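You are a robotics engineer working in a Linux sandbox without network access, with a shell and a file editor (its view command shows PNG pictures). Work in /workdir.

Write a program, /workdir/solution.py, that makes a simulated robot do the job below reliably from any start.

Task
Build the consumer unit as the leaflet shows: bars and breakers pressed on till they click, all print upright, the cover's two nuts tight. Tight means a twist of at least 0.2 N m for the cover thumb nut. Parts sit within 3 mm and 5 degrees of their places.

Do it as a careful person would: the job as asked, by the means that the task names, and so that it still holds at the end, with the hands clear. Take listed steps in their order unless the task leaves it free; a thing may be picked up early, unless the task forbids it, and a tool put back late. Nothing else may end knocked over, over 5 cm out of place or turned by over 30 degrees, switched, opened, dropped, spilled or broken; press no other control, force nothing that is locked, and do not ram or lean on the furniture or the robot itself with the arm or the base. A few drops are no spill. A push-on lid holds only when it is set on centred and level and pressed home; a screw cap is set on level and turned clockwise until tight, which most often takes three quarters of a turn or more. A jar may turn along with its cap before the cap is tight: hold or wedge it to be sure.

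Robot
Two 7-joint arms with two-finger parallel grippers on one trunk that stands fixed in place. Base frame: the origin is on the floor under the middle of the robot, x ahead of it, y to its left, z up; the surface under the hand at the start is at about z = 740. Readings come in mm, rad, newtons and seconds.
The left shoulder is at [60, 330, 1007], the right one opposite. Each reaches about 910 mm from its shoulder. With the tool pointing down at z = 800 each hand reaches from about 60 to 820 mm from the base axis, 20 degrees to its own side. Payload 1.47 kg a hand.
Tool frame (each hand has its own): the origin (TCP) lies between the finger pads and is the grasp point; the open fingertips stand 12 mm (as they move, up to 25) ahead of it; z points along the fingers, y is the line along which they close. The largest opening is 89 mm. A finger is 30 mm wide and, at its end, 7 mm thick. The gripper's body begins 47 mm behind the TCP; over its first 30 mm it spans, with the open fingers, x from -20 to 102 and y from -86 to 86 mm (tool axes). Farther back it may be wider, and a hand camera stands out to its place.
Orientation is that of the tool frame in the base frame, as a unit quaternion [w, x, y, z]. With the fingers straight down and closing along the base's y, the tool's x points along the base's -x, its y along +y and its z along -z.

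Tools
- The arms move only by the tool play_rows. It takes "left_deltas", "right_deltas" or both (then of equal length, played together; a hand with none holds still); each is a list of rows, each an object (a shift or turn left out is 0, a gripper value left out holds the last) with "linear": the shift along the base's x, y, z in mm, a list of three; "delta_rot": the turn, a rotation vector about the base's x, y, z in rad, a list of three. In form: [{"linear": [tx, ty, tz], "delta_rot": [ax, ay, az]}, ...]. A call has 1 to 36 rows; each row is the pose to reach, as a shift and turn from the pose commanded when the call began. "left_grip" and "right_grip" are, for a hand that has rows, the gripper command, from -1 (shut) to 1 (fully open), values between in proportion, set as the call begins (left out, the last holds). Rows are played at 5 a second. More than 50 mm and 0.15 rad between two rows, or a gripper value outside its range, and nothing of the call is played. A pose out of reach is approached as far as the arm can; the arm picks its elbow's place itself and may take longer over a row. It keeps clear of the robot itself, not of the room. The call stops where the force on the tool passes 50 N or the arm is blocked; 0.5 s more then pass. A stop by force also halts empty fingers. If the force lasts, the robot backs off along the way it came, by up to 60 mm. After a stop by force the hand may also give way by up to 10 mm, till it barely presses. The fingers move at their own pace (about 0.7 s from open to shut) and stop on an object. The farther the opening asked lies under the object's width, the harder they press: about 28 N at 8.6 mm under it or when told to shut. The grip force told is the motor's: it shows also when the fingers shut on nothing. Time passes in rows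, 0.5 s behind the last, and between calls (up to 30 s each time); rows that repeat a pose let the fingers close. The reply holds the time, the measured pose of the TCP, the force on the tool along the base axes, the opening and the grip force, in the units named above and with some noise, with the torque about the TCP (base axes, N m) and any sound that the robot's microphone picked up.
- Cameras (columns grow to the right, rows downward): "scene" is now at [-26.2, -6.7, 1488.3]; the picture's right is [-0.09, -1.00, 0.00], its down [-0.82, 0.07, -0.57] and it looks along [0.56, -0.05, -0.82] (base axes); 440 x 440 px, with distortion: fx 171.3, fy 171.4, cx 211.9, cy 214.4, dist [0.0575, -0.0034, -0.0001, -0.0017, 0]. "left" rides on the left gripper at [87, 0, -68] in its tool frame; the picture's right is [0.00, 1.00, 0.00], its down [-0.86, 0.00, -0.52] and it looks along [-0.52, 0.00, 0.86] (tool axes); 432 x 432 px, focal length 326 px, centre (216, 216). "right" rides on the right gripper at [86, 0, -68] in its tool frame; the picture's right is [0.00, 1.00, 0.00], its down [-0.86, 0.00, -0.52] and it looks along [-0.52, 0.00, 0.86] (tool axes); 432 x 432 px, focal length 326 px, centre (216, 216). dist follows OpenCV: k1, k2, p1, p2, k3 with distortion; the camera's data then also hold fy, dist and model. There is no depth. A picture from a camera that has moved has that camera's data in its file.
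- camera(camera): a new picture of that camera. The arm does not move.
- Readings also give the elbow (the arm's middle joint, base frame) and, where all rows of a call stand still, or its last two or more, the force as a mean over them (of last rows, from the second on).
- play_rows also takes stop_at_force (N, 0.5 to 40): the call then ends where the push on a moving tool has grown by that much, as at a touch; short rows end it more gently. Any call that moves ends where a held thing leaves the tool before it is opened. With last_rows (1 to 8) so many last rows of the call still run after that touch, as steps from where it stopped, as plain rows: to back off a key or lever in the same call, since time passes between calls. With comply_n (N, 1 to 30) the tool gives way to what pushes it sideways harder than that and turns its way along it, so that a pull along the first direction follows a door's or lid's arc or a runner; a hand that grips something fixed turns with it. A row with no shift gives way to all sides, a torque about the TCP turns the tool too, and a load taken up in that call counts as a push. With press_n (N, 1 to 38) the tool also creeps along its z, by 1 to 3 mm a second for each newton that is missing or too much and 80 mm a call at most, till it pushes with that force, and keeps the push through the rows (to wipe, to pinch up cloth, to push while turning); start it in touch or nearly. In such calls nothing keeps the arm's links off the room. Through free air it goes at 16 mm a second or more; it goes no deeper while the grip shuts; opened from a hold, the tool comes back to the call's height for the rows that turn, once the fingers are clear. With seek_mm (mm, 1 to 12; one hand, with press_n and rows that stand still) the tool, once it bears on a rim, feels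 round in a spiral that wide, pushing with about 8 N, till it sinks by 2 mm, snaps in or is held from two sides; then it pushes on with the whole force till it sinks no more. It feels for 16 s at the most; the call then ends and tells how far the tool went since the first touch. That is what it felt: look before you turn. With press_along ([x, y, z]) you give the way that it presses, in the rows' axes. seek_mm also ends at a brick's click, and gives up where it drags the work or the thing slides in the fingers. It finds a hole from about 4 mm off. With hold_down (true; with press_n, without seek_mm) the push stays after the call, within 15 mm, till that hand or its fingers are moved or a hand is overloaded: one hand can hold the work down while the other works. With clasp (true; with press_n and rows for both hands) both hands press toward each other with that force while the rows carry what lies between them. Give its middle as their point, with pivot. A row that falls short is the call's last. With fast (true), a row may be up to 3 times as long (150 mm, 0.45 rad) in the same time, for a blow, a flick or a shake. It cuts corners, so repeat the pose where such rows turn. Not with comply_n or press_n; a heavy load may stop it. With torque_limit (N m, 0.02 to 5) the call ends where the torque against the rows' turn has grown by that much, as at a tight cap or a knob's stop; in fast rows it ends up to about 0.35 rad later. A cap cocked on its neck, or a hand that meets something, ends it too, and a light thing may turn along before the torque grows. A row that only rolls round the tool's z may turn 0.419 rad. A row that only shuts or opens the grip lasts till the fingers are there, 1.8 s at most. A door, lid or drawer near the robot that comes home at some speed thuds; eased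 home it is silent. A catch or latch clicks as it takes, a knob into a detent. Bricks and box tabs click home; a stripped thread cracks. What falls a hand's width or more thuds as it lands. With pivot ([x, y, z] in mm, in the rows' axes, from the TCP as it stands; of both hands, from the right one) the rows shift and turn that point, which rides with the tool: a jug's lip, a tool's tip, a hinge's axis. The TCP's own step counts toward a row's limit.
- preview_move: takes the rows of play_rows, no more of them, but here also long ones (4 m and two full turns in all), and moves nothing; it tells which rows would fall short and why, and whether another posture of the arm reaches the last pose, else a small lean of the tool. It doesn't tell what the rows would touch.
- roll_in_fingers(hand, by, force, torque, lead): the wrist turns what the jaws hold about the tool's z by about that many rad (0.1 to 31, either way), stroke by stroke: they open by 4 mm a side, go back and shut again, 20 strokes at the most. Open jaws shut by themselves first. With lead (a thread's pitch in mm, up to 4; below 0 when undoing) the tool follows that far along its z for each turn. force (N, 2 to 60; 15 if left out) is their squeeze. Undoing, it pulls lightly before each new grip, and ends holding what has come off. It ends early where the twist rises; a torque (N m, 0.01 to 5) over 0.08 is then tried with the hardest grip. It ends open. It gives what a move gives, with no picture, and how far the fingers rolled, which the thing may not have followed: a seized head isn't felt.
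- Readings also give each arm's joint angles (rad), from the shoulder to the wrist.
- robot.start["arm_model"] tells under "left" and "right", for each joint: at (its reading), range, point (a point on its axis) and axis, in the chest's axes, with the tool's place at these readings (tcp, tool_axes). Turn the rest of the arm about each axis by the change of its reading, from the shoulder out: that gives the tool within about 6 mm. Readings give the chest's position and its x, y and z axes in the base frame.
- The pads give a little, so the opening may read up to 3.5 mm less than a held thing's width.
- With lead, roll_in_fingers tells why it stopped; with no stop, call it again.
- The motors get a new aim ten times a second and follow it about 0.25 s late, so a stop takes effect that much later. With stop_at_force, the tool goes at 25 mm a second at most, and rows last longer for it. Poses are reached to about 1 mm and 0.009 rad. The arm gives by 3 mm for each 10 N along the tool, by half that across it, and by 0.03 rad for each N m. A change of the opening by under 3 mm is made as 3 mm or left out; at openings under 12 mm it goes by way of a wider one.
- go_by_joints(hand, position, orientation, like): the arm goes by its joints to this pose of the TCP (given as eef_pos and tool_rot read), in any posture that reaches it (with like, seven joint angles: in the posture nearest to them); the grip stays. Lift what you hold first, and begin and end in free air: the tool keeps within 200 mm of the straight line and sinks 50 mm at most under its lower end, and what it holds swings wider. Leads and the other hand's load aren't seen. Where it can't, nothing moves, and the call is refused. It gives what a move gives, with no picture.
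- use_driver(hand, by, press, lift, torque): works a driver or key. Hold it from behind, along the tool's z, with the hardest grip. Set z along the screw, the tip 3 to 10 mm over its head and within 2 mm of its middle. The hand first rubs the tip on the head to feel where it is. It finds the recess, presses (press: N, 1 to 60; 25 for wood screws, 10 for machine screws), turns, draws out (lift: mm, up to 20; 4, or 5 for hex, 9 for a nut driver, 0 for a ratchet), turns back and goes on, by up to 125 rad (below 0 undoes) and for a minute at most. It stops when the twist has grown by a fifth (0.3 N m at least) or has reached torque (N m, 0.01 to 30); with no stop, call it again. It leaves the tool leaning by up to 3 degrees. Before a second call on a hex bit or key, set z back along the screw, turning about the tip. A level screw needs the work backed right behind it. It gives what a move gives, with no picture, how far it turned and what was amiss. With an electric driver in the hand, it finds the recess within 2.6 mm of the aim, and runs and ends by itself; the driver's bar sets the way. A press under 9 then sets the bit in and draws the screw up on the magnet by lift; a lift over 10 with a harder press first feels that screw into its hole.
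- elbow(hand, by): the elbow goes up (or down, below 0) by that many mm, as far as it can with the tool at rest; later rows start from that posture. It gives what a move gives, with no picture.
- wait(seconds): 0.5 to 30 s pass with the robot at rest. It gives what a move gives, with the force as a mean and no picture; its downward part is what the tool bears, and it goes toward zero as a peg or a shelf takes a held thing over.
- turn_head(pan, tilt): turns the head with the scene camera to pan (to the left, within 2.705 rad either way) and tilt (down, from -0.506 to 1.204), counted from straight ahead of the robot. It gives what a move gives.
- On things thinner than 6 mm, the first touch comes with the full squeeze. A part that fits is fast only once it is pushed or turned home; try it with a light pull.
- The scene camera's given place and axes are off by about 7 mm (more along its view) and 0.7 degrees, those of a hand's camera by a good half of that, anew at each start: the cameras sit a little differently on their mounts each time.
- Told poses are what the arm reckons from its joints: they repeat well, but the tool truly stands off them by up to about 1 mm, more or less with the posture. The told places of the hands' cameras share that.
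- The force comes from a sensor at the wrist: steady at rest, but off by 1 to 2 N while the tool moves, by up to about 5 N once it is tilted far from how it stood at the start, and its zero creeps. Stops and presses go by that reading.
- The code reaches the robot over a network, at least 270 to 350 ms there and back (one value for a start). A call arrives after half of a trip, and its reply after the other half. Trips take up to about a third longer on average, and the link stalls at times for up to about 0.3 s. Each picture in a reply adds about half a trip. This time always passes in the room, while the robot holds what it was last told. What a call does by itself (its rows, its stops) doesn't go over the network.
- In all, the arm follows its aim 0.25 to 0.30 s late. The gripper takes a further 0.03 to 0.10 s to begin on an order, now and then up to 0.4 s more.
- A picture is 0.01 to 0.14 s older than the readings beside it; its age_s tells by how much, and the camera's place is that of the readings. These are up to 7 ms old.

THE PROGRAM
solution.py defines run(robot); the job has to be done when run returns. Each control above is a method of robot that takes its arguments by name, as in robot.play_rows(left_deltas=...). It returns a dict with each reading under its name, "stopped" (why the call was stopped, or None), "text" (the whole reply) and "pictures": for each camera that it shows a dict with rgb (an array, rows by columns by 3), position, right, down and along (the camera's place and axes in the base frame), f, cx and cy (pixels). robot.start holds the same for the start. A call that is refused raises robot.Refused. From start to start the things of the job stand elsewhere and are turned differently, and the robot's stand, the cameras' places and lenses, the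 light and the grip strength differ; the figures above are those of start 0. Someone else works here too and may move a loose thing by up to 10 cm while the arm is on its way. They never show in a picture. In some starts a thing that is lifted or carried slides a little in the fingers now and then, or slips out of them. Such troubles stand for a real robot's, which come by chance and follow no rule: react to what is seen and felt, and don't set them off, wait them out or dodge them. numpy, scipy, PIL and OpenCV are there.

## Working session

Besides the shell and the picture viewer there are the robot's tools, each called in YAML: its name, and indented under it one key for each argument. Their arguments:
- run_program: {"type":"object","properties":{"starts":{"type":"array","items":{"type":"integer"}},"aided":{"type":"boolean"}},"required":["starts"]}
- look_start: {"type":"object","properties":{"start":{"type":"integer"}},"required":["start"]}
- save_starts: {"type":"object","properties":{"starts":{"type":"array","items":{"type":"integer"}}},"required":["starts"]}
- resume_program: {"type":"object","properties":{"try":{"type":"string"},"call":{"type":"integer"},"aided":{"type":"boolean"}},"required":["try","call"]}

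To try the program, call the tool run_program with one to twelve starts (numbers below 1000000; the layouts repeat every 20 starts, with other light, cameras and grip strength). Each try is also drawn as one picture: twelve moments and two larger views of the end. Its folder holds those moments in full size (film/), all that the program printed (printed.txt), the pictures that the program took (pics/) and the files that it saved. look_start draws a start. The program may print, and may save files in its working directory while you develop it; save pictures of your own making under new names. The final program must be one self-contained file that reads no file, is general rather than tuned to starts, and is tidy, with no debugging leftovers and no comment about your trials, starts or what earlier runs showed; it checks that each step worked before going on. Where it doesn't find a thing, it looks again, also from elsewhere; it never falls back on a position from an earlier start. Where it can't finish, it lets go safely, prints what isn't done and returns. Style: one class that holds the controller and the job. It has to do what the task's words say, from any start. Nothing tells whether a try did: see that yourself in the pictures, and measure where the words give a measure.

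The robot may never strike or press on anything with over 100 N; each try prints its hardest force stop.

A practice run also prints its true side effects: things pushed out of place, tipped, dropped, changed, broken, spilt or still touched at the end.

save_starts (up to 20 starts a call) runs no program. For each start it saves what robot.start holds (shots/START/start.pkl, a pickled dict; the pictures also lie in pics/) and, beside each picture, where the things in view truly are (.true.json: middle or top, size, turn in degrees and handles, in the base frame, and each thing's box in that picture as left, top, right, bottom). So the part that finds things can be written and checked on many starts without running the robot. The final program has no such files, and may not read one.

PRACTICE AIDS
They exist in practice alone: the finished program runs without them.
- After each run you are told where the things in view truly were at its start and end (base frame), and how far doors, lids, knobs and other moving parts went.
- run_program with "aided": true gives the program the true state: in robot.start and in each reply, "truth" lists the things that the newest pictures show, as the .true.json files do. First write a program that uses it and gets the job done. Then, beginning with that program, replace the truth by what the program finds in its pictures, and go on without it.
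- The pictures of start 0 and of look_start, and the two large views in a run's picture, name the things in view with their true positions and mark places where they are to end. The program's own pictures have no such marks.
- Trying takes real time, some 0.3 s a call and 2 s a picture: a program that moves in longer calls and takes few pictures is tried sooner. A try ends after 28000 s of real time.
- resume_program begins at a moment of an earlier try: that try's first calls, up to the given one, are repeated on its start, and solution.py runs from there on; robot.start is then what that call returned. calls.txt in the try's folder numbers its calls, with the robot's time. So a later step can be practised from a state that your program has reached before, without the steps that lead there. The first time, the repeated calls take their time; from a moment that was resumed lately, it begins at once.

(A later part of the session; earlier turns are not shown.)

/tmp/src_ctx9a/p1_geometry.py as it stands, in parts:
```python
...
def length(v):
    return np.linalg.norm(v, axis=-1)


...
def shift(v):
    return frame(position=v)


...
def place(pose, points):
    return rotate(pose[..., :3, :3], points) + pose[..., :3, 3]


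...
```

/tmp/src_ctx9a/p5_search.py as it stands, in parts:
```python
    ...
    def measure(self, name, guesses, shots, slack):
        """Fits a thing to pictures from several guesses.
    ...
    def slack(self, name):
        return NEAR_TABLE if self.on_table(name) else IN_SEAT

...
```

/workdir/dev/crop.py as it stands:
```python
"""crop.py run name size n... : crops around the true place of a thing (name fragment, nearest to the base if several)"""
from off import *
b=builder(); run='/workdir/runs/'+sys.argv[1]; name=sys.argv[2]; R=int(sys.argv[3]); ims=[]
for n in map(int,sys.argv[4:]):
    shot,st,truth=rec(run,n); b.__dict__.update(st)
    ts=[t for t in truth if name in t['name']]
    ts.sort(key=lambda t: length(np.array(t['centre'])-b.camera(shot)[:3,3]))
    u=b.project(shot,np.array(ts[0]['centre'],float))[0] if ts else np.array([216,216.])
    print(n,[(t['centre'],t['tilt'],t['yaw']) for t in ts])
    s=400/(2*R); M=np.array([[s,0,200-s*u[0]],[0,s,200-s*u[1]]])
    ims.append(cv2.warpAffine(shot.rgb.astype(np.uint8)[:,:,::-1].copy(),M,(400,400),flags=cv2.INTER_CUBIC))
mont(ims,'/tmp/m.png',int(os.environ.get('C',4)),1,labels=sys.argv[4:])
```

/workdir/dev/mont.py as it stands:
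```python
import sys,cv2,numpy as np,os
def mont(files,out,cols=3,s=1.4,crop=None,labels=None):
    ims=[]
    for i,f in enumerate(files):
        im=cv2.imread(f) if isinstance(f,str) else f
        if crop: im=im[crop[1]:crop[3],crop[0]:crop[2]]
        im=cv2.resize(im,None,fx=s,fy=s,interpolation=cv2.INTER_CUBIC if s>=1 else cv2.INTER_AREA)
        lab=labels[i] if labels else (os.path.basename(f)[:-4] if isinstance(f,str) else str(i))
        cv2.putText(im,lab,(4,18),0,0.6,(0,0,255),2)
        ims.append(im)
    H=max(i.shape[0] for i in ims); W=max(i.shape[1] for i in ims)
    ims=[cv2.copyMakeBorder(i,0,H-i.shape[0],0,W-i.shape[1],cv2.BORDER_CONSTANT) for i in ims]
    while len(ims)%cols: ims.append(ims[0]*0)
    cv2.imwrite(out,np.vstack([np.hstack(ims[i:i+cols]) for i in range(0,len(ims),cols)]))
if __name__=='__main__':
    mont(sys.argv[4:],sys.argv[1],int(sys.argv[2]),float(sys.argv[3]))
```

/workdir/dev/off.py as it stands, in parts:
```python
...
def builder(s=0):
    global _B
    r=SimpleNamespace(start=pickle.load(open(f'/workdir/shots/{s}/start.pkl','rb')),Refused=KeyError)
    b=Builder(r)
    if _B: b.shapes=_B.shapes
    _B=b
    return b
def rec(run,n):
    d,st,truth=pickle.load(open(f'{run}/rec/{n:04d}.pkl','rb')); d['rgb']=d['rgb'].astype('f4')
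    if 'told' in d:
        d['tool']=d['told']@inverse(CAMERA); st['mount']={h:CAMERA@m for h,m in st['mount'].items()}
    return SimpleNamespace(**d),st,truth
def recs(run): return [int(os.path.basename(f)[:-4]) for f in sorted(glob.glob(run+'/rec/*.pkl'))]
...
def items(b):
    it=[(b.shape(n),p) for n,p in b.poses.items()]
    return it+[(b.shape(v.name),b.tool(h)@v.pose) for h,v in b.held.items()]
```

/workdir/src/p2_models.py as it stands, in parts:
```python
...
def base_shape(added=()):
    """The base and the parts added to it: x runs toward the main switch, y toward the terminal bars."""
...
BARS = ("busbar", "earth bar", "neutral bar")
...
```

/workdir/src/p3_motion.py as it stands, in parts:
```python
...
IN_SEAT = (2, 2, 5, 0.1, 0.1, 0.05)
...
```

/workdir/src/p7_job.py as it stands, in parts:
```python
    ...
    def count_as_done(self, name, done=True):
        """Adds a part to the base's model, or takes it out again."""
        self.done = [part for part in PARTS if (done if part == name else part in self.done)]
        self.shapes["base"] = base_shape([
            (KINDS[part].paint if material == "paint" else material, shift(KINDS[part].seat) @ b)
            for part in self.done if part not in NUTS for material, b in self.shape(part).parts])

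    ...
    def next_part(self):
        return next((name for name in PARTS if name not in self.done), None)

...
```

```bash
cd /workdir && for r in 163 164 170; do grep -n "passed 50\|force on the tool passed\|hardest at" runs/032_start$r/log.txt | awk -F'stops so far' '{k=$2; sub(/\|.*/,"",k); if(k!=p) print substr($0,1,330); p=k}'; done; sed -n '470,500p' runs/032_start163/log.txt | cut -c1-240
```

```text
913:  #768 t1428 r play 8x [-1.2 -1.3  0. ] [0. 0. 0.] press_n=38 press_along=[ 0  0 -1] -> [509.0, -46.8, 833.6] F [0.3, 0.6, 0.1] T [-0.06, 0.01, 0.01] w 0.000  heard: snap | stops so far: 1, the hardest at 62 N | stopped in row 2 (right hand): the force on the tool passed its limit at 62 N (the readings are from after the sto
915:  #769 t1430 r play 3x [ 0.  0. 45.] [0. 0. 0.]  -> [509.6, -46.7, 878.6] F [0.1, 0.3, 0.3] T [-0.01, -0.01, 0.0] w 0.000  stops so far: 1, the hardest at 62 N
970:  #815 t1504 r play 10x [  0.1   0.2 -27.3] [-0.004  0.004  0.   ] stop_at_force=4 -> [508.1, -21.4, 819.8] F [0.9, 1.0, -2.0] T [0.14, 0.02, 0.09] w 45.200  stops so far: 1, the hardest at 62 N | stopped in row 10 (right hand): the force on the tool changed by as much as was asked; the commanded pose now lies on the row's l
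971:  #816 t1506 r play 6x [0. 0. 0.] [0. 0. 0.] press_n=10 press_along=[ 0  0 -1] comply_n=1.5 -> [508.5, -20.9, 819.7] F [-0.5, 0.0, 7.64] T [0.07, -0.03, 0.03] w 45.200  stops so far: 1, the hardest at 62 N
983:  #826 t1521 r play 8x [ -0.5   0.5 -21.8] [-0.003 -0.006 -0.003] stop_at_force=4 -> [510.1, -27.1, 837.2] F [0.5, -0.3, 0.3] T [0.02, 0.05, 0.02] w 0.000  stops so far: 1, the hardest at 62 N | stopped in row 8 (right hand): the force on the tool changed by as much as was asked; the commanded pose now lies on the row's line
984:  #827 t1523 r play 7x [ 0.6 -1.2  0. ] [0. 0. 0.] press_n=6 press_along=[ 0  0 -1] -> [510.9, -27.4, 837.3] F [-2.49, 0.6, 6.16] T [0.06, 0.14, 0.01] w 0.000  stops so far: 1, the hardest at 62 N
990:  #833 t1537 r play 7x [-1.  -0.6  0. ] [0. 0. 0.] press_n=30 press_along=[ 0  0 -1] -> [510.2, -29.5, 834.5] F [2.1, -1.2, 1.5] T [-0.01, 0.07, 0.06] w 9.600  heard: snap | stops so far: 2, the hardest at 62 N | stopped in row 3 (right hand): the force on the tool passed its limit at 50 N (the readings are from after the st
992:  #834 t1538 r play 3x [ 0.  0. 45.] [0. 0. 0.]  -> [508.9, -29.1, 878.7] F [-0.1, 0.3, -0.6] T [-0.03, -0.03, 0.01] w 0.000  stops so far: 2, the hardest at 62 N
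1145:  #958 t1766 r play 5x [ -0.1  -0.  -12.8] [-0.005 -0.006 -0.001] stop_at_force=4 -> [514.7, -201.2, 835.0] F [0.2, -0.2, 0.2] T [-0.01, -0.09, 0.02] w 26.800  stops so far: 2, the hardest at 62 N | stopped in row 5 (right hand): the force on the tool changed by as much as was asked; the commanded pose now lies on the row's
1146:  #959 t1769 r play 6x [0. 0. 0.] [0. 0. 0.] press_n=4 press_along=[ 0  0 -1] comply_n=1.5 -> [514.7, -201.2, 835.0] F [0.68, -0.51, 3.02] T [-0.02, 0.0, 0.04] w 26.800  stops so far: 2, the hardest at 62 N
1212:  #1023 t1955 r play 13x [-0.  -0.  -0.8] [-0.    -0.    -1.365] pivot=[-6.25  7.8   0.02] right_grip=-1.0 torque_limit=0.21 -> [509.7, -212.1, 828.1] F [-1.9, -1.1, 1.0] T [0.14, -0.04, -0.18] w 25.600  stops so far: 2, the hardest at 62 N | stopped in row 13 (right hand): the torque grew by the amount asked; the commanded
1213:  #1024 t1958 r play 7x [-0.   0.1  0.1] [0.    0.    1.069] pivot=[3.88 9.22 0.  ] right_grip=-0.29 fast=True -> [520.1, -210.6, 828.5] F [-0.1, -0.2, -0.1] T [0.06, -0.03, 0.01] w 31.600  stops so far: 2, the hardest at 62 N
1230:  #1041 t1992 r play 8x [ -0.    1.1 -24. ] [0.001 0.004 0.007] stop_at_force=4 -> [513.4, -211.8, 837.0] F [0.3, -0.2, 0.6] T [0.02, 0.07, 0.02] w 0.000  stops so far: 2, the hardest at 62 N | stopped in row 8 (right hand): the force on the tool changed by as much as was asked; the commanded pose now lies on the row's line
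1231:  #1042 t1994 r play 3x [ 0.7 -1.2 41.8] [-0.001 -0.01  -0.008]  -> [514.7, -213.1, 879.0] F [-0.1, -0.5, -0.4] T [0.1, -0.02, 0.03] w 0.000  stops so far: 2, the hardest at 62 N
2019:  #1781 t3375 r play 5x [ -0.4   0.8 -12.7] [-0.001 -0.002 -0.002] stop_at_force=4 -> [515.3, 0.2, 832.2] F [-0.7, -0.6, 0.1] T [0.1, -0.13, 0.03] w 26.800  stops so far: 2, the hardest at 62 N | stopped in row 5 (right hand): the force on the tool changed by as much as was asked; the commanded pose now lies on the row's li
2020:  #1782 t3377 r play 6x [0. 0. 0.] [0. 0. 0.] press_n=4 press_along=[ 0  0 -1] comply_n=1.5 -> [515.3, 0.1, 832.2] F [-1.78, -1.35, 3.22] T [0.07, -0.1, 0.04] w 26.800  stops so far: 2, the hardest at 62 N
2086:  #1846 t3563 r play 13x [-0.  -0.  -0.8] [-0.    -0.    -1.371] pivot=[ 6.23 -7.82  0.02] right_grip=-1.0 torque_limit=0.21 -> [520.2, 9.1, 827.9] F [-0.2, -0.4, 0.2] T [0.16, -0.14, -0.24] w 25.600  stops so far: 2, the hardest at 62 N | stopped in row 13 (right hand): the torque grew by the amount asked; the commanded po
2087:  #1847 t3565 r play 7x [ 0.1 -0.2  0.1] [0.    0.    1.087] pivot=[-4.12 -9.11  0.01] right_grip=-0.29 fast=True -> [509.4, 7.8, 828.0] F [-1.4, -0.4, 0.3] T [0.09, -0.23, 0.06] w 32.000  stops so far: 2, the hardest at 62 N
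2106:  #1866 t3604 r play 8x [  0.    0.3 -23. ] [0.001 0.001 0.008] stop_at_force=4 -> [516.7, 9.9, 836.9] F [-0.8, -1.1, 0.6] T [0.18, -0.12, 0.04] w 0.000  stops so far: 2, the hardest at 62 N | stopped in row 8 (right hand): the force on the tool changed by as much as was asked; the commanded pose now lies on the row's line,
2107:  #1867 t3605 r play 3x [-1.  -0.2 40.3] [ 0.    -0.    -0.003]  -> [514.8, 9.9, 877.3] F [-0.9, -1.0, -0.2] T [0.18, -0.15, 0.03] w 0.000  stops so far: 2, the hardest at 62 N
1264:  #1053 t2050 l play 36x [-0. -0.  0.] [ 0.  0. -0.] press_n=38 press_along=[ 0  0 -1] pivot=[0. 0. 0.] -> [445.7, 28.9, 834.5] F [0.3, -0.2, 0.1] T [0.05, 0.06, 0.01] w 0.000  heard: snap | stops so far: 1, the hardest at 52 N | stopped in row 26 (left hand): the force on the tool passed its limit at 52 N (the readings are
1266:  #1054 t2051 l play 3x [ 0.  0. 45.] [0. 0. 0.]  -> [445.3, 28.8, 879.6] F [0.2, 0.0, 0.2] T [0.02, 0.04, 0.02] w 0.000  stops so far: 1, the hardest at 52 N
1320:  #1099 t2127 r play 10x [ -0.3  -0.3 -27.2] [ 0.002 -0.005 -0.001] stop_at_force=4 -> [441.4, 56.6, 821.5] F [0.7, 2.1, -2.0] T [-0.01, 0.0, -0.06] w 44.900  stops so far: 1, the hardest at 52 N | stopped in row 10 (right hand): the force on the tool changed by as much as was asked; the commanded pose now lies on the row's
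1321:  #1100 t2129 r play 6x [0. 0. 0.] [0. 0. 0.] press_n=10 press_along=[ 0  0 -1] comply_n=1.5 -> [442.0, 56.9, 820.3] F [-0.64, 0.44, 7.01] T [-0.01, -0.1, -0.02] w 44.900  stops so far: 1, the hardest at 52 N
1333:  #1110 t2144 r play 8x [ -0.3  -0.4 -21.6] [ 0.001  0.001 -0.   ] stop_at_force=4 -> [444.2, 48.4, 838.7] F [0.3, 0.6, 0.2] T [-0.07, 0.03, -0.03] w 0.000  stops so far: 1, the hardest at 52 N | stopped in row 8 (right hand): the force on the tool changed by as much as was asked; the commanded pose now lies on the row's li
1334:  #1111 t2146 r play 6x [ 0.3 -0.3  0. ] [0. 0. 0.] press_n=6 press_along=[ 0  0 -1] -> [444.6, 48.8, 838.6] F [-1.51, -0.43, 5.87] T [-0.12, 0.11, -0.04] w 0.000  stops so far: 1, the hardest at 52 N
1396:  #1162 t2237 l play 9x [ -0.   -0.4 -26.9] [ 0.002 -0.002  0.001] stop_at_force=4 -> [442.2, 73.6, 835.4] F [1.8, 3.0, -1.5] T [0.18, 0.1, -0.09] w 44.900  stops so far: 1, the hardest at 52 N | stopped in row 5 (left hand): the force on the tool changed by as much as was asked; the commanded pose now lies on the row's lin
1397:  #1163 t2239 l play 6x [0. 0. 0.] [0. 0. 0.] press_n=10 press_along=[ 0  0 -1] comply_n=1.5 -> [442.2, 73.7, 819.7] F [-0.52, 3.16, 3.31] T [0.04, 0.18, -0.02] w 44.900  stops so far: 1, the hardest at 52 N
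1409:  #1173 t2255 l play 8x [  0.2   0.  -22. ] [ 0.006  0.    -0.004] stop_at_force=4 -> [444.2, 65.0, 838.1] F [0.3, 0.4, 0.7] T [0.03, 0.1, 0.01] w 0.000  stops so far: 1, the hardest at 52 N | stopped in row 8 (left hand): the force on the tool changed by as much as was asked; the commanded pose now lies on the row's line, 
1410:  #1174 t2257 l play 6x [-0.1  0.3  0. ] [0. 0. 0.] press_n=6 press_along=[ 0  0 -1] -> [444.3, 64.9, 838.1] F [-1.79, 0.53, 6.27] T [-0.03, 0.18, 0.02] w 0.000  stops so far: 1, the hardest at 52 N
1418:  #1182 t2275 l play 7x [-0.4  0.6  0. ] [0. 0. 0.] press_n=38 press_along=[ 0  0 -1] -> [442.2, 65.9, 835.0] F [2.0, 0.7, 0.4] T [0.05, 0.09, 0.02] w 5.300  heard: snap | stops so far: 2, the hardest at 52 N | stopped in row 3 (left hand): the force on the tool passed its limit at 50 N (the readings are from after the stop
1420:  #1183 t2276 l play 3x [ 0.  0. 45.] [0. 0. 0.]  -> [442.2, 66.2, 879.9] F [0.6, 0.1, -0.2] T [0.02, 0.11, 0.02] w 5.900  stops so far: 2, the hardest at 52 N
1487:  #1242 t2380 r play 10x [ -0.1   0.2 -29.9] [-0.     0.001  0.   ] stop_at_force=4 -> [494.4, -4.0, 828.8] F [0.6, 0.8, -3.3] T [0.03, -0.1, -0.04] w 12.100  stops so far: 2, the hardest at 52 N | stopped in row 10 (right hand): the force on the tool changed by as much as was asked; the commanded pose now lies on the row's
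1488:  #1243 t2382 r play 6x [0. 0. 0.] [0. 0. 0.] press_n=4 press_along=[ 0  0 -1] comply_n=1.5 -> [494.2, -3.7, 828.8] F [0.86, 0.07, 0.73] T [0.04, -0.1, 0.03] w 12.100  stops so far: 2, the hardest at 52 N
1565:  #1302 t2496 l play 5x [  0.3  -0.2 -13.1] [0.001 0.001 0.007] stop_at_force=4 -> [457.8, -107.8, 836.1] F [1.0, 0.2, 0.8] T [-0.01, 0.16, 0.01] w 26.800  stops so far: 2, the hardest at 52 N | stopped in row 5 (left hand): the force on the tool changed by as much as was asked; the commanded pose now lies on the row's line
1566:  #1303 t2498 l play 6x [0. 0. 0.] [0. 0. 0.] press_n=4 press_along=[ 0  0 -1] comply_n=1.5 -> [457.9, -107.8, 836.1] F [-0.01, 1.35, 3.28] T [0.03, 0.2, 0.01] w 26.800  stops so far: 2, the hardest at 52 N
1632:  #1367 t2682 l play 13x [-0.  -0.  -0.8] [-0.    -0.    -1.361] pivot=[-6.67  7.45 -0.01] left_grip=-1.0 torque_limit=0.21 -> [454.8, -116.7, 829.0] F [1.8, -0.7, 0.6] T [-0.1, -0.09, -0.06] w 25.500  stops so far: 2, the hardest at 52 N | stopped in row 12 (left hand): the torque grew by the amount asked; the commanded po
1633:  #1368 t2684 l play 6x [ 0.   0.1 -0.1] [0.    0.    1.036] pivot=[3.02 9.53 0.  ] left_grip=-0.29 fast=True -> [464.5, -114.4, 828.5] F [0.9, 0.2, 0.7] T [0.0, 0.13, 0.02] w 31.900  stops so far: 2, the hardest at 52 N
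1649:  #1384 t2716 l play 8x [  0.3   0.2 -23.6] [-0.002  0.004  0.009] stop_at_force=4 -> [459.1, -117.2, 837.7] F [0.5, 0.0, 1.4] T [0.03, 0.1, 0.01] w 0.000  stops so far: 2, the hardest at 52 N | stopped in row 8 (left hand): the force on the tool changed by as much as was asked; the commanded pose now lies on the row's line
1650:  #1385 t2718 l play 3x [-0.5  0.1 40.4] [ 0.    -0.008 -0.008]  -> [457.9, -117.3, 877.6] F [0.7, 0.4, 0.6] T [-0.03, 0.12, 0.0] w 0.000  stops so far: 2, the hardest at 52 N
1684:  #1412 t2765 r play 5x [  0.4  -1.  -13.2] [ 0.    -0.     0.005] stop_at_force=4 -> [447.0, 94.0, 835.3] F [0.5, 0.4, -0.6] T [-0.01, 0.04, -0.03] w 25.500  stops so far: 2, the hardest at 52 N | stopped in row 5 (right hand): the force on the tool changed by as much as was asked; the commanded pose now lies on the row's 
1685:  #1413 t2767 r play 6x [0. 0. 0.] [0. 0. 0.] press_n=4 press_along=[ 0  0 -1] comply_n=1.5 -> [446.9, 93.9, 835.3] F [-0.02, -0.28, 2.65] T [-0.01, 0.04, -0.01] w 25.500  stops so far: 2, the hardest at 52 N
1752:  #1478 t2963 r play 13x [-0.  -0.  -0.8] [-0.    -0.    -1.362] pivot=[ 6.6  -7.51  0.  ] right_grip=-1.0 torque_limit=0.21 -> [453.0, 104.3, 829.0] F [-1.1, 1.3, -0.4] T [0.06, -0.05, -0.24] w 25.500  stops so far: 2, the hardest at 52 N | stopped in row 13 (right hand): the torque grew by the amount asked; the commanded 
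1753:  #1479 t2966 r play 7x [-0.   0.1  0. ] [0.    0.    1.256] pivot=[-5.12 -8.59 -0.02] right_grip=-0.29 fast=True -> [440.9, 103.6, 828.8] F [0.0, 0.6, -0.8] T [-0.08, -0.01, -0.03] w 31.900  stops so far: 2, the hardest at 52 N
1759:  #1485 t2978 r play 9x [  0.1  -0.8 -24.2] [ 0.001 -0.001  0.008] stop_at_force=4 -> [447.8, 105.0, 838.7] F [-0.2, 0.3, -0.2] T [-0.05, -0.01, -0.03] w 0.000  stops so far: 2, the hardest at 52 N | stopped in row 9 (right hand): the force on the tool changed by as much as was asked; the commanded pose now lies on the row'
1760:  #1486 t2980 r play 3x [-0.7  0.5 40.6] [-0.    -0.    -0.006]  -> [447.0, 105.5, 879.0] F [0.0, 0.4, -1.1] T [-0.03, -0.01, -0.03] w 0.000  stops so far: 2, the hardest at 52 N
741:  #632 t1212 l play 8x [-0.9  1.4  0. ] [0. 0. 0.] press_n=26 press_along=[ 0  0 -1] -> [447.4, -121.9, 834.4] F [-0.17, -1.18, 25.62] T [-0.04, -0.04, 0.03] w 0.000  heard: snap | stops so far: 1, the hardest at 50 N | stopped in row 8 (left hand): the force on the tool passed its limit at 50 N (the readings are from after 
743:  #633 t1214 l play 3x [ 0.  0. 45.] [0. 0. 0.]  -> [447.8, -122.1, 879.5] F [-0.3, 0.0, -0.4] T [0.01, -0.04, 0.02] w 0.000  stops so far: 1, the hardest at 50 N
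786:  #668 t1277 l go_b  -> [526.1, 9.5, 921.5] F [-4.4, -6.6, -0.6] T [0.59, -0.44, 0.01] w 0.000 [0.49, 0.33, 0.068, 1.765, 0.138, 1.016, -1.037] heard: thud | stops so far: 1, the hardest at 50 N | stopped (left hand): the held thing left the tool; the commanded pose is now the measured one
790:  #669 t1279 l play 1x [0. 0. 0.] [0. 0. 0.] left_grip=1.0 -> [535.0, 22.3, 922.2] F [-0.13, 0.34, -0.37] T [0.01, -0.01, 0.03] w 88.800  stops so far: 1, the hardest at 50 N
851:  #719 t1371 l play 9x [ -0.   -0.  -26.8] [-0.001  0.003  0.   ] stop_at_force=4 -> [441.9, -98.6, 822.2] F [-0.3, 2.4, 0.3] T [0.22, -0.04, 0.05] w 44.800  stops so far: 1, the hardest at 50 N | stopped in row 9 (left hand): the force on the tool changed by as much as was asked; the commanded pose now lies on the row's lin
852:  #720 t1373 l play 6x [0. 0. 0.] [0. 0. 0.] press_n=10 press_along=[ 0  0 -1] comply_n=1.5 -> [442.7, -97.4, 820.7] F [-1.23, 3.12, 6.19] T [-0.02, -0.05, 0.0] w 44.800  stops so far: 1, the hardest at 50 N
864:  #730 t1388 l play 8x [  0.2  -0.3 -21.6] [ 0.    -0.003  0.   ] stop_at_force=4 -> [446.2, -105.5, 839.1] F [-0.5, -0.3, 0.8] T [0.05, 0.03, 0.03] w 0.000  stops so far: 1, the hardest at 50 N | stopped in row 8 (left hand): the force on the tool changed by as much as was asked; the commanded pose now lies on the row's lin
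865:  #731 t1391 l play 6x [-0.4  0.1  0. ] [0. 0. 0.] press_n=6 press_along=[ 0  0 -1] -> [446.1, -105.9, 839.1] F [-0.44, 0.09, 5.63] T [-0.01, 0.08, 0.04] w 0.000  stops so far: 1, the hardest at 50 N
911:  #769 t1468 r play 9x [  0.2  -0.3 -26.7] [ 0.005  0.001 -0.001] stop_at_force=4 -> [440.2, -80.0, 794.8] F [-0.9, 0.8, -0.7] T [0.14, -0.12, -0.06] w 79.900  stops so far: 1, the hardest at 50 N | stopped in row 8 (right hand): the force on the tool changed by as much as was asked; the commanded pose now lies on the row's 
912:  #770 t1470 r play 6x [0. 0. 0.] [0. 0. 0.] press_n=10 press_along=[ 0  0 -1] comply_n=1.5 -> [441.7, -79.5, 792.3] F [-1.53, -1.67, 6.82] T [-0.12, -0.16, -0.01] w 79.900  stops so far: 1, the hardest at 50 N
924:  #780 t1486 r play 8x [  0.5   0.1 -22. ] [-0.006 -0.    -0.002] stop_at_force=4 -> [444.5, -87.4, 839.8] F [-0.8, 0.0, 0.5] T [0.0, -0.14, -0.01] w 0.000  stops so far: 1, the hardest at 50 N | stopped in row 7 (right hand): the force on the tool changed by as much as was asked; the commanded pose now lies on the row's lin
925:  #781 t1488 r play 6x [ 0.  -0.1  0. ] [0. 0. 0.] press_n=6 press_along=[ 0  0 -1] -> [445.2, -86.4, 839.2] F [-2.66, -0.02, 6.38] T [-0.03, -0.03, -0.02] w 0.000  stops so far: 1, the hardest at 50 N
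961:  #810 t1546 r go_b  -> [386.4, 302.4, 856.2] F [2.0, -1.8, -0.4] T [0.21, 0.22, -0.06] w 14.000 [0.99, 1.042, 0.033, 0.798, 0.272, 1.297, -0.253] stops so far: 1, the hardest at 50 N | stopped (right hand): the held thing left the tool; the commanded pose is now the measured one
963:  #811 t1548 r play 2x [ 0.   0.  15.9] [0. 0. 0.]  -> [385.2, 303.5, 871.6] F [-1.3, -1.0, -0.4] T [0.17, -0.21, -0.1] w 0.000  stops so far: 1, the hardest at 50 N
1013:  #853 t1624 r go_b  -> [448.9, 68.4, 1019.1] F [-2.8, -0.7, 0.0] T [0.09, -0.37, -0.1] w 0.000 [0.791, 0.075, -0.007, 1.881, 0.047, 0.927, 1.848] heard: thud, thud | stops so far: 1, the hardest at 50 N | stopped (right hand): the held thing left the tool; the commanded pose is now the measured one
1017:  #854 t1626 l play 1x [0. 0. 0.] [0. 0. 0.] left_grip=1.0 -> [360.3, 469.9, 1039.6] F [-0.3, 0.26, 0.36] T [-0.04, -0.05, 0.03] w 88.800  stops so far: 1, the hardest at 50 N
1081:  #910 t1728 l play 10x [ -0.1   0.5 -27.1] [-0.005 -0.003  0.001] stop_at_force=4 -> [438.5, -62.4, 824.2] F [0.4, 0.4, -0.8] T [-0.06, 0.0, 0.03] w 44.800  stops so far: 1, the hardest at 50 N | stopped in row 9 (left hand): the force on the tool changed by as much as was asked; the commanded pose now lies on the row's li
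1082:  #911 t1730 l play 6x [0. 0. 0.] [0. 0. 0.] press_n=10 press_along=[ 0  0 -1] comply_n=1.5 -> [439.0, -62.2, 822.1] F [-1.02, 2.37, 6.71] T [-0.13, 0.07, 0.05] w 44.800  stops so far: 1, the hardest at 50 N
1094:  #921 t1746 l play 8x [ -0.1  -0.4 -21.5] [-0.003 -0.003  0.   ] stop_at_force=4 -> [442.5, -69.4, 838.6] F [-0.4, 0.9, 0.8] T [-0.08, -0.03, 0.03] w 0.000  stops so far: 1, the hardest at 50 N | stopped in row 8 (left hand): the force on the tool changed by as much as was asked; the commanded pose now lies on the row's li
1095:  #922 t1748 l play 6x [-0.4  0.2  0. ] [0. 0. 0.] press_n=6 press_along=[ 0  0 -1] -> [442.4, -69.5, 838.6] F [-0.33, 1.51, 6.3] T [0.0, 0.09, 0.02] w 0.000  stops so far: 1, the hardest at 50 N
1221:  #1025 t1958 r play 9x [  0.1   0.6 -26.8] [-0.007 -0.003 -0.002] stop_at_force=4 -> [437.0, -46.2, 804.8] F [-1.1, -1.1, -0.6] T [-0.06, -0.19, -0.05] w 79.900  stops so far: 1, the hardest at 50 N | stopped in row 4 (right hand): the force on the tool changed by as much as was asked; the commanded pose now lies on the ro
1222:  #1026 t1960 r play 6x [0. 0. 0.] [0. 0. 0.] press_n=10 press_along=[ 0  0 -1] comply_n=1.5 -> [436.8, -46.2, 791.4] F [-2.05, -2.43, 2.95] T [-0.13, -0.13, -0.06] w 79.900  stops so far: 1, the hardest at 50 N
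1234:  #1036 t1976 r play 8x [  0.1  -0.2 -21.3] [-0.     0.006 -0.   ] stop_at_force=4 -> [440.2, -51.8, 839.4] F [-1.1, -0.1, 1.0] T [0.03, -0.18, -0.01] w 0.000  stops so far: 1, the hardest at 50 N | stopped in row 8 (right hand): the force on the tool changed by as much as was asked; the commanded pose now lies on the row's
1235:  #1037 t1978 r play 6x [-0.2  0.2  0. ] [0. 0. 0.] press_n=6 press_along=[ 0  0 -1] -> [440.8, -50.7, 839.3] F [-1.84, -0.32, 6.14] T [0.0, -0.1, -0.01] w 0.000  stops so far: 1, the hardest at 50 N
1359:  #1143 t2185 r play 11x [ -0.5   0.4 -30. ] [ 0.002 -0.002 -0.   ] stop_at_force=4 -> [495.4, -117.2, 824.6] F [-1.6, -0.4, -0.9] T [0.25, -0.31, -0.01] w 11.900  stops so far: 1, the hardest at 50 N | stopped in row 11 (right hand): the force on the tool changed by as much as was asked; the commanded pose now lies on the 
1360:  #1144 t2187 r play 6x [0. 0. 0.] [0. 0. 0.] press_n=4 press_along=[ 0  0 -1] comply_n=1.5 -> [495.3, -117.0, 824.4] F [-1.49, -0.89, 0.41] T [0.23, -0.3, 0.03] w 11.900  stops so far: 1, the hardest at 50 N
1417:  #1185 t2259 r play 5x [  0.1   0.2 -13.2] [-0.006  0.003  0.002] stop_at_force=4 -> [465.6, -222.4, 835.7] F [-1.3, -0.1, 1.4] T [0.05, -0.19, 0.01] w 25.700  stops so far: 1, the hardest at 50 N | stopped in row 5 (right hand): the force on the tool changed by as much as was asked; the commanded pose now lies on the row'
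1418:  #1186 t2261 r play 6x [0. 0. 0.] [0. 0. 0.] press_n=4 press_along=[ 0  0 -1] comply_n=1.5 -> [465.6, -222.4, 835.7] F [-1.93, 0.77, 3.45] T [0.03, -0.14, -0.02] w 25.700  stops so far: 1, the hardest at 50 N
1484:  #1250 t2447 r play 13x [-0.  -0.  -0.8] [-0.    -0.    -1.367] pivot=[-7.2   6.94  0.  ] right_grip=-1.0 torque_limit=0.21 -> [464.6, -233.0, 828.4] F [-2.0, -2.2, 1.4] T [0.12, -0.32, -0.19] w 25.700  stops so far: 1, the hardest at 50 N | stopped in row 11 (right hand): the torque grew by the amount asked; the commanded
1485:  #1251 t2450 r play 6x [0.1 0.1 0.2] [0.    0.    0.863] pivot=[0.66 9.98 0.04] right_grip=-0.29 fast=True -> [472.7, -228.7, 828.7] F [-1.9, -0.7, 1.1] T [0.11, -0.28, -0.01] w 32.100  stops so far: 1, the hardest at 50 N
1496:  #1262 t2472 r play 8x [ -0.2   0.2 -24. ] [-0.004 -0.007  0.006] stop_at_force=4 -> [465.8, -231.7, 837.7] F [-2.1, -0.5, 1.6] T [0.09, -0.23, 0.0] w 0.000  stops so far: 1, the hardest at 50 N | stopped in row 8 (right hand): the force on the tool changed by as much as was asked; the commanded pose now lies on the row's 
1497:  #1263 t2474 r play 3x [ 0.6 -0.5 41.1] [ 0.004  0.007 -0.   ]  -> [466.6, -232.7, 878.9] F [-1.4, -0.6, 0.9] T [0.09, -0.2, -0.02] w 0.000  stops so far: 1, the hardest at 50 N
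1572:  #1318 t2581 r play 26x [  -0.    -0.  -102.4] [0. 0. 0.] stop_at_force=3 -> [391.7, 118.6, 772.2] F [-1.5, -0.6, 1.5] T [0.08, -0.22, -0.02] w 25.700  stops so far: 1, the hardest at 50 N | stopped in row 26 (right hand): the force on the tool changed by as much as was asked; the commanded pose now lies on the row's line,
1573:  #1319 t2583 r play 1x [0. 0. 0.] [0. 0. 0.] right_grip=-0.23 -> [390.6, 119.8, 772.4] F [-1.55, -0.45, 1.06] T [0.09, -0.23, -0.01] w 34.800  stops so far: 1, the hardest at 50 N
1636:  #1376 t2694 l play 26x [  -0.    -0.  -101.6] [0. 0. 0.] stop_at_force=3 -> [495.6, 76.0, 765.3] F [0.8, 1.2, 1.2] T [0.04, -0.01, 0.04] w 25.700  stops so far: 1, the hardest at 50 N | stopped in row 25 (left hand): the force on the tool changed by as much as was asked; the commanded pose now lies on the row's line, as f
1637:  #1377 t2695 l play 1x [0. 0. 0.] [0. 0. 0.] left_grip=-0.23 -> [495.6, 76.0, 765.3] F [0.74, 1.05, 0.96] T [0.02, -0.04, 0.06] w 34.800  stops so far: 1, the hardest at 50 N
1683:  #1409 t2766 r play 26x [  -0.    -0.  -102.2] [0. 0. 0.] stop_at_force=3 -> [390.4, 120.2, 775.7] F [-1.1, 0.4, 1.2] T [0.02, -0.23, 0.03] w 26.500  stops so far: 1, the hardest at 50 N | stopped in row 26 (right hand): the force on the tool changed by as much as was asked; the commanded pose now lies on the row's line, a
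1684:  #1410 t2768 r play 1x [0. 0. 0.] [0. 0. 0.] right_grip=-0.23 -> [390.4, 120.2, 775.7] F [-1.22, 0.18, 1.28] T [0.02, -0.22, 0.03] w 34.300  stops so far: 1, the hardest at 50 N
1735:  #1450 t2843 r play 5x [ -1.    0.7 -13.8] [ 0.002  0.002 -0.001] stop_at_force=4 -> [434.2, -7.9, 837.0] F [0.2, 6.5, 3.0] T [-0.05, 0.31, -0.45] w 26.700  stops so far: 1, the hardest at 50 N | stopped in row 3 (right hand): the force on the tool changed by as much as was asked; the commanded pose now lies on the row's l
1736:  #1451 t2845 r play 6x [0. 0. 0.] [0. 0. 0.] press_n=4 press_along=[ 0  0 -1] comply_n=1.5 -> [434.1, -7.7, 836.8] F [0.27, 6.46, 3.07] T [-0.02, 0.33, -0.45] w 26.700  stops so far: 1, the hardest at 50 N
1762:  #1467 t2895 r play 26x [  -0.    -0.  -103.7] [0. 0. 0.] stop_at_force=3 -> [472.0, 50.4, 775.4] F [-1.9, -0.9, 1.2] T [0.1, -0.17, -0.06] w 26.700  stops so far: 1, the hardest at 50 N | stopped in row 25 (right hand): the force on the tool changed by as much as was asked; the commanded pose now lies on the row's line, a
1763:  #1468 t2896 r play 1x [0. 0. 0.] [0. 0. 0.] right_grip=-0.23 -> [471.9, 50.4, 775.3] F [-1.82, -0.85, 0.83] T [0.11, -0.17, -0.06] w 34.800  stops so far: 1, the hardest at 50 N
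1823:  #1522 t3005 r play 26x [  -0.    -0.  -101.2] [0. 0. 0.] stop_at_force=3 -> [390.5, 120.5, 780.3] F [-0.9, 0.1, 0.7] T [0.02, -0.15, 0.02] w 25.900  stops so far: 1, the hardest at 50 N | stopped in row 25 (right hand): the force on the tool changed by as much as was asked; the commanded pose now lies on the row's line, a
1824:  #1523 t3006 r play 1x [0. 0. 0.] [0. 0. 0.] right_grip=-0.23 -> [390.4, 120.6, 780.5] F [-1.03, 0.03, 1.0] T [0.04, -0.16, 0.02] w 34.800  stops so far: 1, the hardest at 50 N
1860:  #1550 t3062 r go_b  -> [279.3, 144.4, 897.5] F [-2.8, -0.5, -0.2] T [0.11, -0.15, -0.37] w 0.000 [1.176, 0.347, 0.086, 2.66, 0.267, -0.998, -0.031] heard: thud | stops so far: 1, the hardest at 50 N | stopped (right hand): the held thing left the tool; the commanded pose is now the measured one
1864:  #1551 t3063 l play 1x [0. 0. 0.] [0. 0. 0.] left_grip=1.0 -> [359.8, 470.0, 1039.9] F [0.32, 1.06, 0.9] T [-0.13, 0.02, 0.01] w 88.800  stops so far: 1, the hardest at 50 N
1930:  #1611 t3167 l play 19x [ 0.  0. 92.] [0. 0. 0.] stop_at_force=9 -> [384.8, 233.5, 857.7] F [0.3, 0.7, 0.3] T [-0.06, 0.03, -0.01] w 0.000  stops so far: 1, the hardest at 50 N | stopped in row 18 (left hand): the held thing left the tool; the commanded pose is now the measured one
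1934:  #1612 t3169 l play 1x [0. 0. 0.] [0. 0. 0.] left_grip=1.0 -> [385.0, 233.6, 857.9] F [0.23, 0.98, 0.72] T [-0.1, 0.05, -0.01] w 88.800  stops so far: 1, the hardest at 50 N
  #400 shot left
    gripped off [-0.7   0.   -1.03  0.    0.66  0.  ] traced 173
  #401 t762 r play 1x [0. 0. 0.] [0. 0. 0.] right_grip=1.0 -> [486.1, 149.4, 894.5] F [0.4, 0.03, -0.61] T [-0.01, -0.01, 0.04] w 88.800  
  #402 t764 r play 3x [ 31.9 -58.3  36.9] [0. 0. 0.]  -> [517.7, 90.3, 932.0] F [0.5, -0.2, 0.1] T [0.01, 0.01, 0.06] w 88.800  
  #404 shot left
    track earth leakage module edges 0.974
== pass_on @404 left ['earth leakage module']
 -- seat left
  #405 t768 r go_b  -> [359.5, -470.0, 1039.9] F [-0.3, 0.2, 0.5] T [-0.02, -0.05, 0.0] w 88.800 [-0.473, -0.506, 0.023, 2.306, 0.021, 1.344, 0.045] 
  #406 t770 l go_b  -> [507.3, -120.0, 874.9] F [-0.1, -1.3, -1.8] T [0.22, -0.01, 0.0] w 80.000 [0.89, 0.654, -0.14, 1.391, 0.089, 1.107, -0.829] 
  #408 shot left
    track earth leakage module edges 0.927
    measure base 1 score 0.758 share 0.490 moved [ 0.21  0.04  0.18  0.   -0.   -0.04]
  #409 t776 l play 12x [  0.1  -0.3 -59.5] [ 0.005  0.001 -0.002] stop_at_force=7 -> [507.6, -119.6, 814.3] F [-0.1, -1.1, -1.9] T [0.2, -0.02, 0.0] w 80.000  
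  #411 shot left
    track earth leakage module edges 0.910
    measure base 1 score 0.688 share 0.324 moved [ 0.3  -0.21  0.03 -0.    0.    0.12]
  #412 t779 l play 2x [-0.4 -3.3  0.6] [-0.004  0.001 -0.001]  -> [506.8, -122.7, 815.7] F [0.1, -0.4, -2.3] T [0.12, 0.01, 0.0] w 80.000  
  #413 t780 l play 2x [ 0.5 -0.3 -0.2] [-0.003  0.001 -0.001]  -> [508.3, -122.7, 815.9] F [0.4, 1.6, -2.0] T [0.22, -0.04, 0.1] w 80.000  
  #414 t781 l play 2x [-0.7 -0.3 -0.4] [0.001 0.001 0.004]  -> [508.1, -122.9, 816.0] F [0.6, 1.9, -1.5] T [0.17, -0.06, 0.1] w 80.000  
  #415 t782 l play 2x [-0.5 -0.2 -0.5] [ 0.    -0.005 -0.001]  -> [508.1, -122.9, 816.0] F [0.6, 1.9, -1.5] T [0.18, -0.04, 0.1] w 80.000  
  #416 t784 l play 2x [-0.5 -0.2 -0.5] [ 0.    -0.005 -0.001]  -> [505.8, -122.9, 813.4] F [0.0, 1.6, -1.8] T [0.21, 0.02, 0.06] w 80.000  
TROUBLE advance the hand does not get to its place
  #417 t786 l play 5x [ 0.   0.  61.4] [0. 0. 0.]  -> [505.8, -123.9, 874.9] F [-0.3, -0.9, -2.3] T [0.17, -0.03, -0.01] w 80.000  
== pass_on @417 left ['earth leakage module']
 -- seat left
  #418 t787 l go_b  -> [507.6, -119.6, 874.9] F [-0.4, -0.4, -2.0] T [0.09, -0.05, 0.0] w 80.000 [0.878, 0.653, -0.12, 1.391, 0.07, 1.105, -0.817] 
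  #420 shot left
    track earth leakage module edges 0.930
    measure base 1 score 0.768 share 0.487 moved [-0.34  0.07  0.15  0.   -0.   -0.02]
  #421 t792 l play 12x [  0.2  -0.1 -59. ] [ 0.     0.003 -0.002] stop_at_force=7 -> [507.7, -120.3, 815.0] F [-0.6, -0.7, -2.0] T [0.13, -0.1, 0.0] w 80.000  
```

```bash
cd /workdir/dev && cat > echo.py <<'E'
from off import *
b=builder(); FR={'busbar':'busbar','earth bar':'earth terminal','neutral bar':'neutral'}
res={}
for run in sys.argv[1:]:
  run='/workdir/runs/'+run
  for n in recs(run):
    shot,st,truth=rec(run,n)
    if not st.get('calibrated') or 'base' not in st['poses'] or len(st['done'])>2: continue
    b.__dict__.update(st); done=list(b.done); b.done=done[:-1]; b.shapes['base']=base_shape()
    if done: b.count_as_done(done[-1])
    for name in BARS:
        if name in b.placed: g=b.poses['base']@b.placed[name]@shift(2*Z); slack=IN_SEAT
        elif name in b.poses and name==b.next_part(): g=b.poses[name]; slack=b.slack(name)
        else: continue
        p,s,share=b.measure(name,[g],[shot],slack)
        if share<0.25 or s<0.3: continue
        d=9 if name=='busbar' else 11
        e=[b.measure(name,[p@shift(x*X)],[shot],slack) for x in (d,-d)]
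        e=[x for x in e if length(x[0][:3,3]-p[:3,3])>4]
        if not e: continue
        q,se,_=max(e,key=lambda f:f[1])
        t=[t for t in truth if FR[name] in t['name']]
        if not t: continue
        err=[length(place(x,(0,0,13.5))-t[0]['centre']) for x in (p,q)]
        res.setdefault((name=='busbar',err[0]<err[1]),[]).append(round(float(se-s),2))
for k,v in res.items(): print('busbar' if k[0] else 'terminal','first right' if k[1] else 'ECHO right',len(v),sorted(v)[::-1][:12] if k[1] else sorted(v))
E
(python echo.py 030_start15{0,1,2,3,4,5} 032_start164 > /tmp/a.txt 2>&1 &); python echo.py 030_start15{6,7,8,9} 030_start16{0,1} 032_start170 032_start163 > /tmp/b.txt 2>&1; sleep 15; cat /tmp/a.txt /tmp/b.txt
```

```text
busbar first right 26 [-0.02, -0.04, -0.1, -0.1, -0.13, -0.13, -0.14, -0.15, -0.16, -0.16, -0.16, -0.17]
terminal first right 44 [-0.14, -0.15, -0.16, -0.16, -0.17, -0.17, -0.18, -0.18, -0.18, -0.18, -0.19, -0.19]
busbar ECHO right 21 [-0.07, 0.08, 0.09, 0.09, 0.1, 0.1, 0.1, 0.12, 0.12, 0.14, 0.15, 0.16, 0.17, 0.18, 0.19, 0.2, 0.2, 0.21, 0.22, 0.22, 0.26]
busbar first right 29 [0.03, -0.1, -0.11, -0.12, -0.12, -0.12, -0.13, -0.13, -0.13, -0.13, -0.14, -0.14]
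terminal first right 59 [0.11, -0.04, -0.1, -0.13, -0.13, -0.13, -0.14, -0.14, -0.16, -0.16, -0.16, -0.17]
```

```bash
cd /workdir/dev && sed -i 's/^        res.setdefault/        if (se-s>-0.05)==(err[0]<err[1]): print(run[-12:],n,name,round(s,2),round(se,2),round(share,2),np.round(err,1),name in b.placed)\n        res.setdefault/' echo.py && python echo.py 030_start15{6,7,8,9} 030_start16{0,1} 032_start170 032_start163 | grep start
```

```text
030_start157 223 earth bar 0.76 0.87 1.0 [ 2.7 13.6] False
032_start170 59 busbar 0.33 0.36 1.0 [ 3.3 10.2] False
032_start170 189 earth bar 0.73 0.69 0.62 [ 1.6 10.3] False
```

```bash
cd /workdir/dev && python crop.py 030_start157 "earth terminal" 130 223; grep -n -B8 -A8 "#223 shot" ../runs/030_start157/log.txt | cut -c1-170
```

```text
223 [([478.0, 84.0, 753.0], 180, -135.0)]
244-  #211 t429 l go_b  -> [672.1, 159.7, 1050.1] F [-0.2, 1.0, 0.6] T [-0.1, 0.06, -0.16] w 88.800 [0.387, 0.098, -0.12, 2.021, -0.735, 0.286, 0.901] 
245-  #213 shot left
246-  #214 t433 l go_b  -> [671.9, 460.7, 1050.6] F [-0.2, 0.5, 0.9] T [-0.06, 0.08, -0.11] w 88.800 [-0.134, 0.063, -0.059, 2.075, 0.684, 0.232, -0.798] 
247-  #216 shot left
248-  #217 t438 l go_b  -> [371.2, 460.4, 1050.2] F [0.1, 0.6, 1.0] T [-0.07, 0.13, -0.13] w 88.800 [-0.75, -1.063, 0.12, 2.866, 0.86, 0.796, -1.108] 
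249-  #219 shot left
250-  #220 t442 r play 1x [0. 0. 0.] [0. 0. 0.] right_grip=1.0 -> [359.8, -470.7, 1039.6] F [-0.09, 0.33, -0.23] T [-0.04, -0.04, 0.0] w 88.400  
251-  #221 t444 r go_b  -> [372.2, -140.0, 1050.0] F [0.1, 1.1, -1.4] T [-0.12, -0.16, -0.13] w 88.400 [0.518, -0.88, 0.223, 2.786, -0.592, 0.642, 1.091] 
252:  #223 shot right
253-  #224 t448 r go_b  -> [672.8, -140.3, 1050.0] F [0.1, 1.5, -1.7] T [-0.17, -0.17, -0.17] w 88.400 [0.553, 0.12, -0.258, 1.995, -0.731, 0.293, 0.932] 
254-  #226 shot right
255-  #227 t453 r go_b  -> [671.7, -440.5, 1050.5] F [-0.1, 1.5, -1.8] T [-0.16, -0.2, -0.16] w 88.400 [-0.002, 0.049, -0.152, 2.103, 0.646, 0.199, -0.735] 
256-  #229 shot right
257-  #230 t458 r go_b  -> [371.9, -439.7, 1049.7] F [-0.3, 1.5, -1.2] T [-0.16, -0.15, -0.18] w 88.400 [-0.663, -1.129, 0.126, 2.904, 0.801, 0.763, -0.988] 
258-  #232 shot right
259-    measure base 1 score 0.766 share 0.979 moved [ 0.56  0.35 -0.01  0.   -0.   -0.03]
260-    measure earth bar 1 score 0.855 share 1.000 moved [-0.29 -0.77  1.26  0.51 -1.36 -0.23]
```

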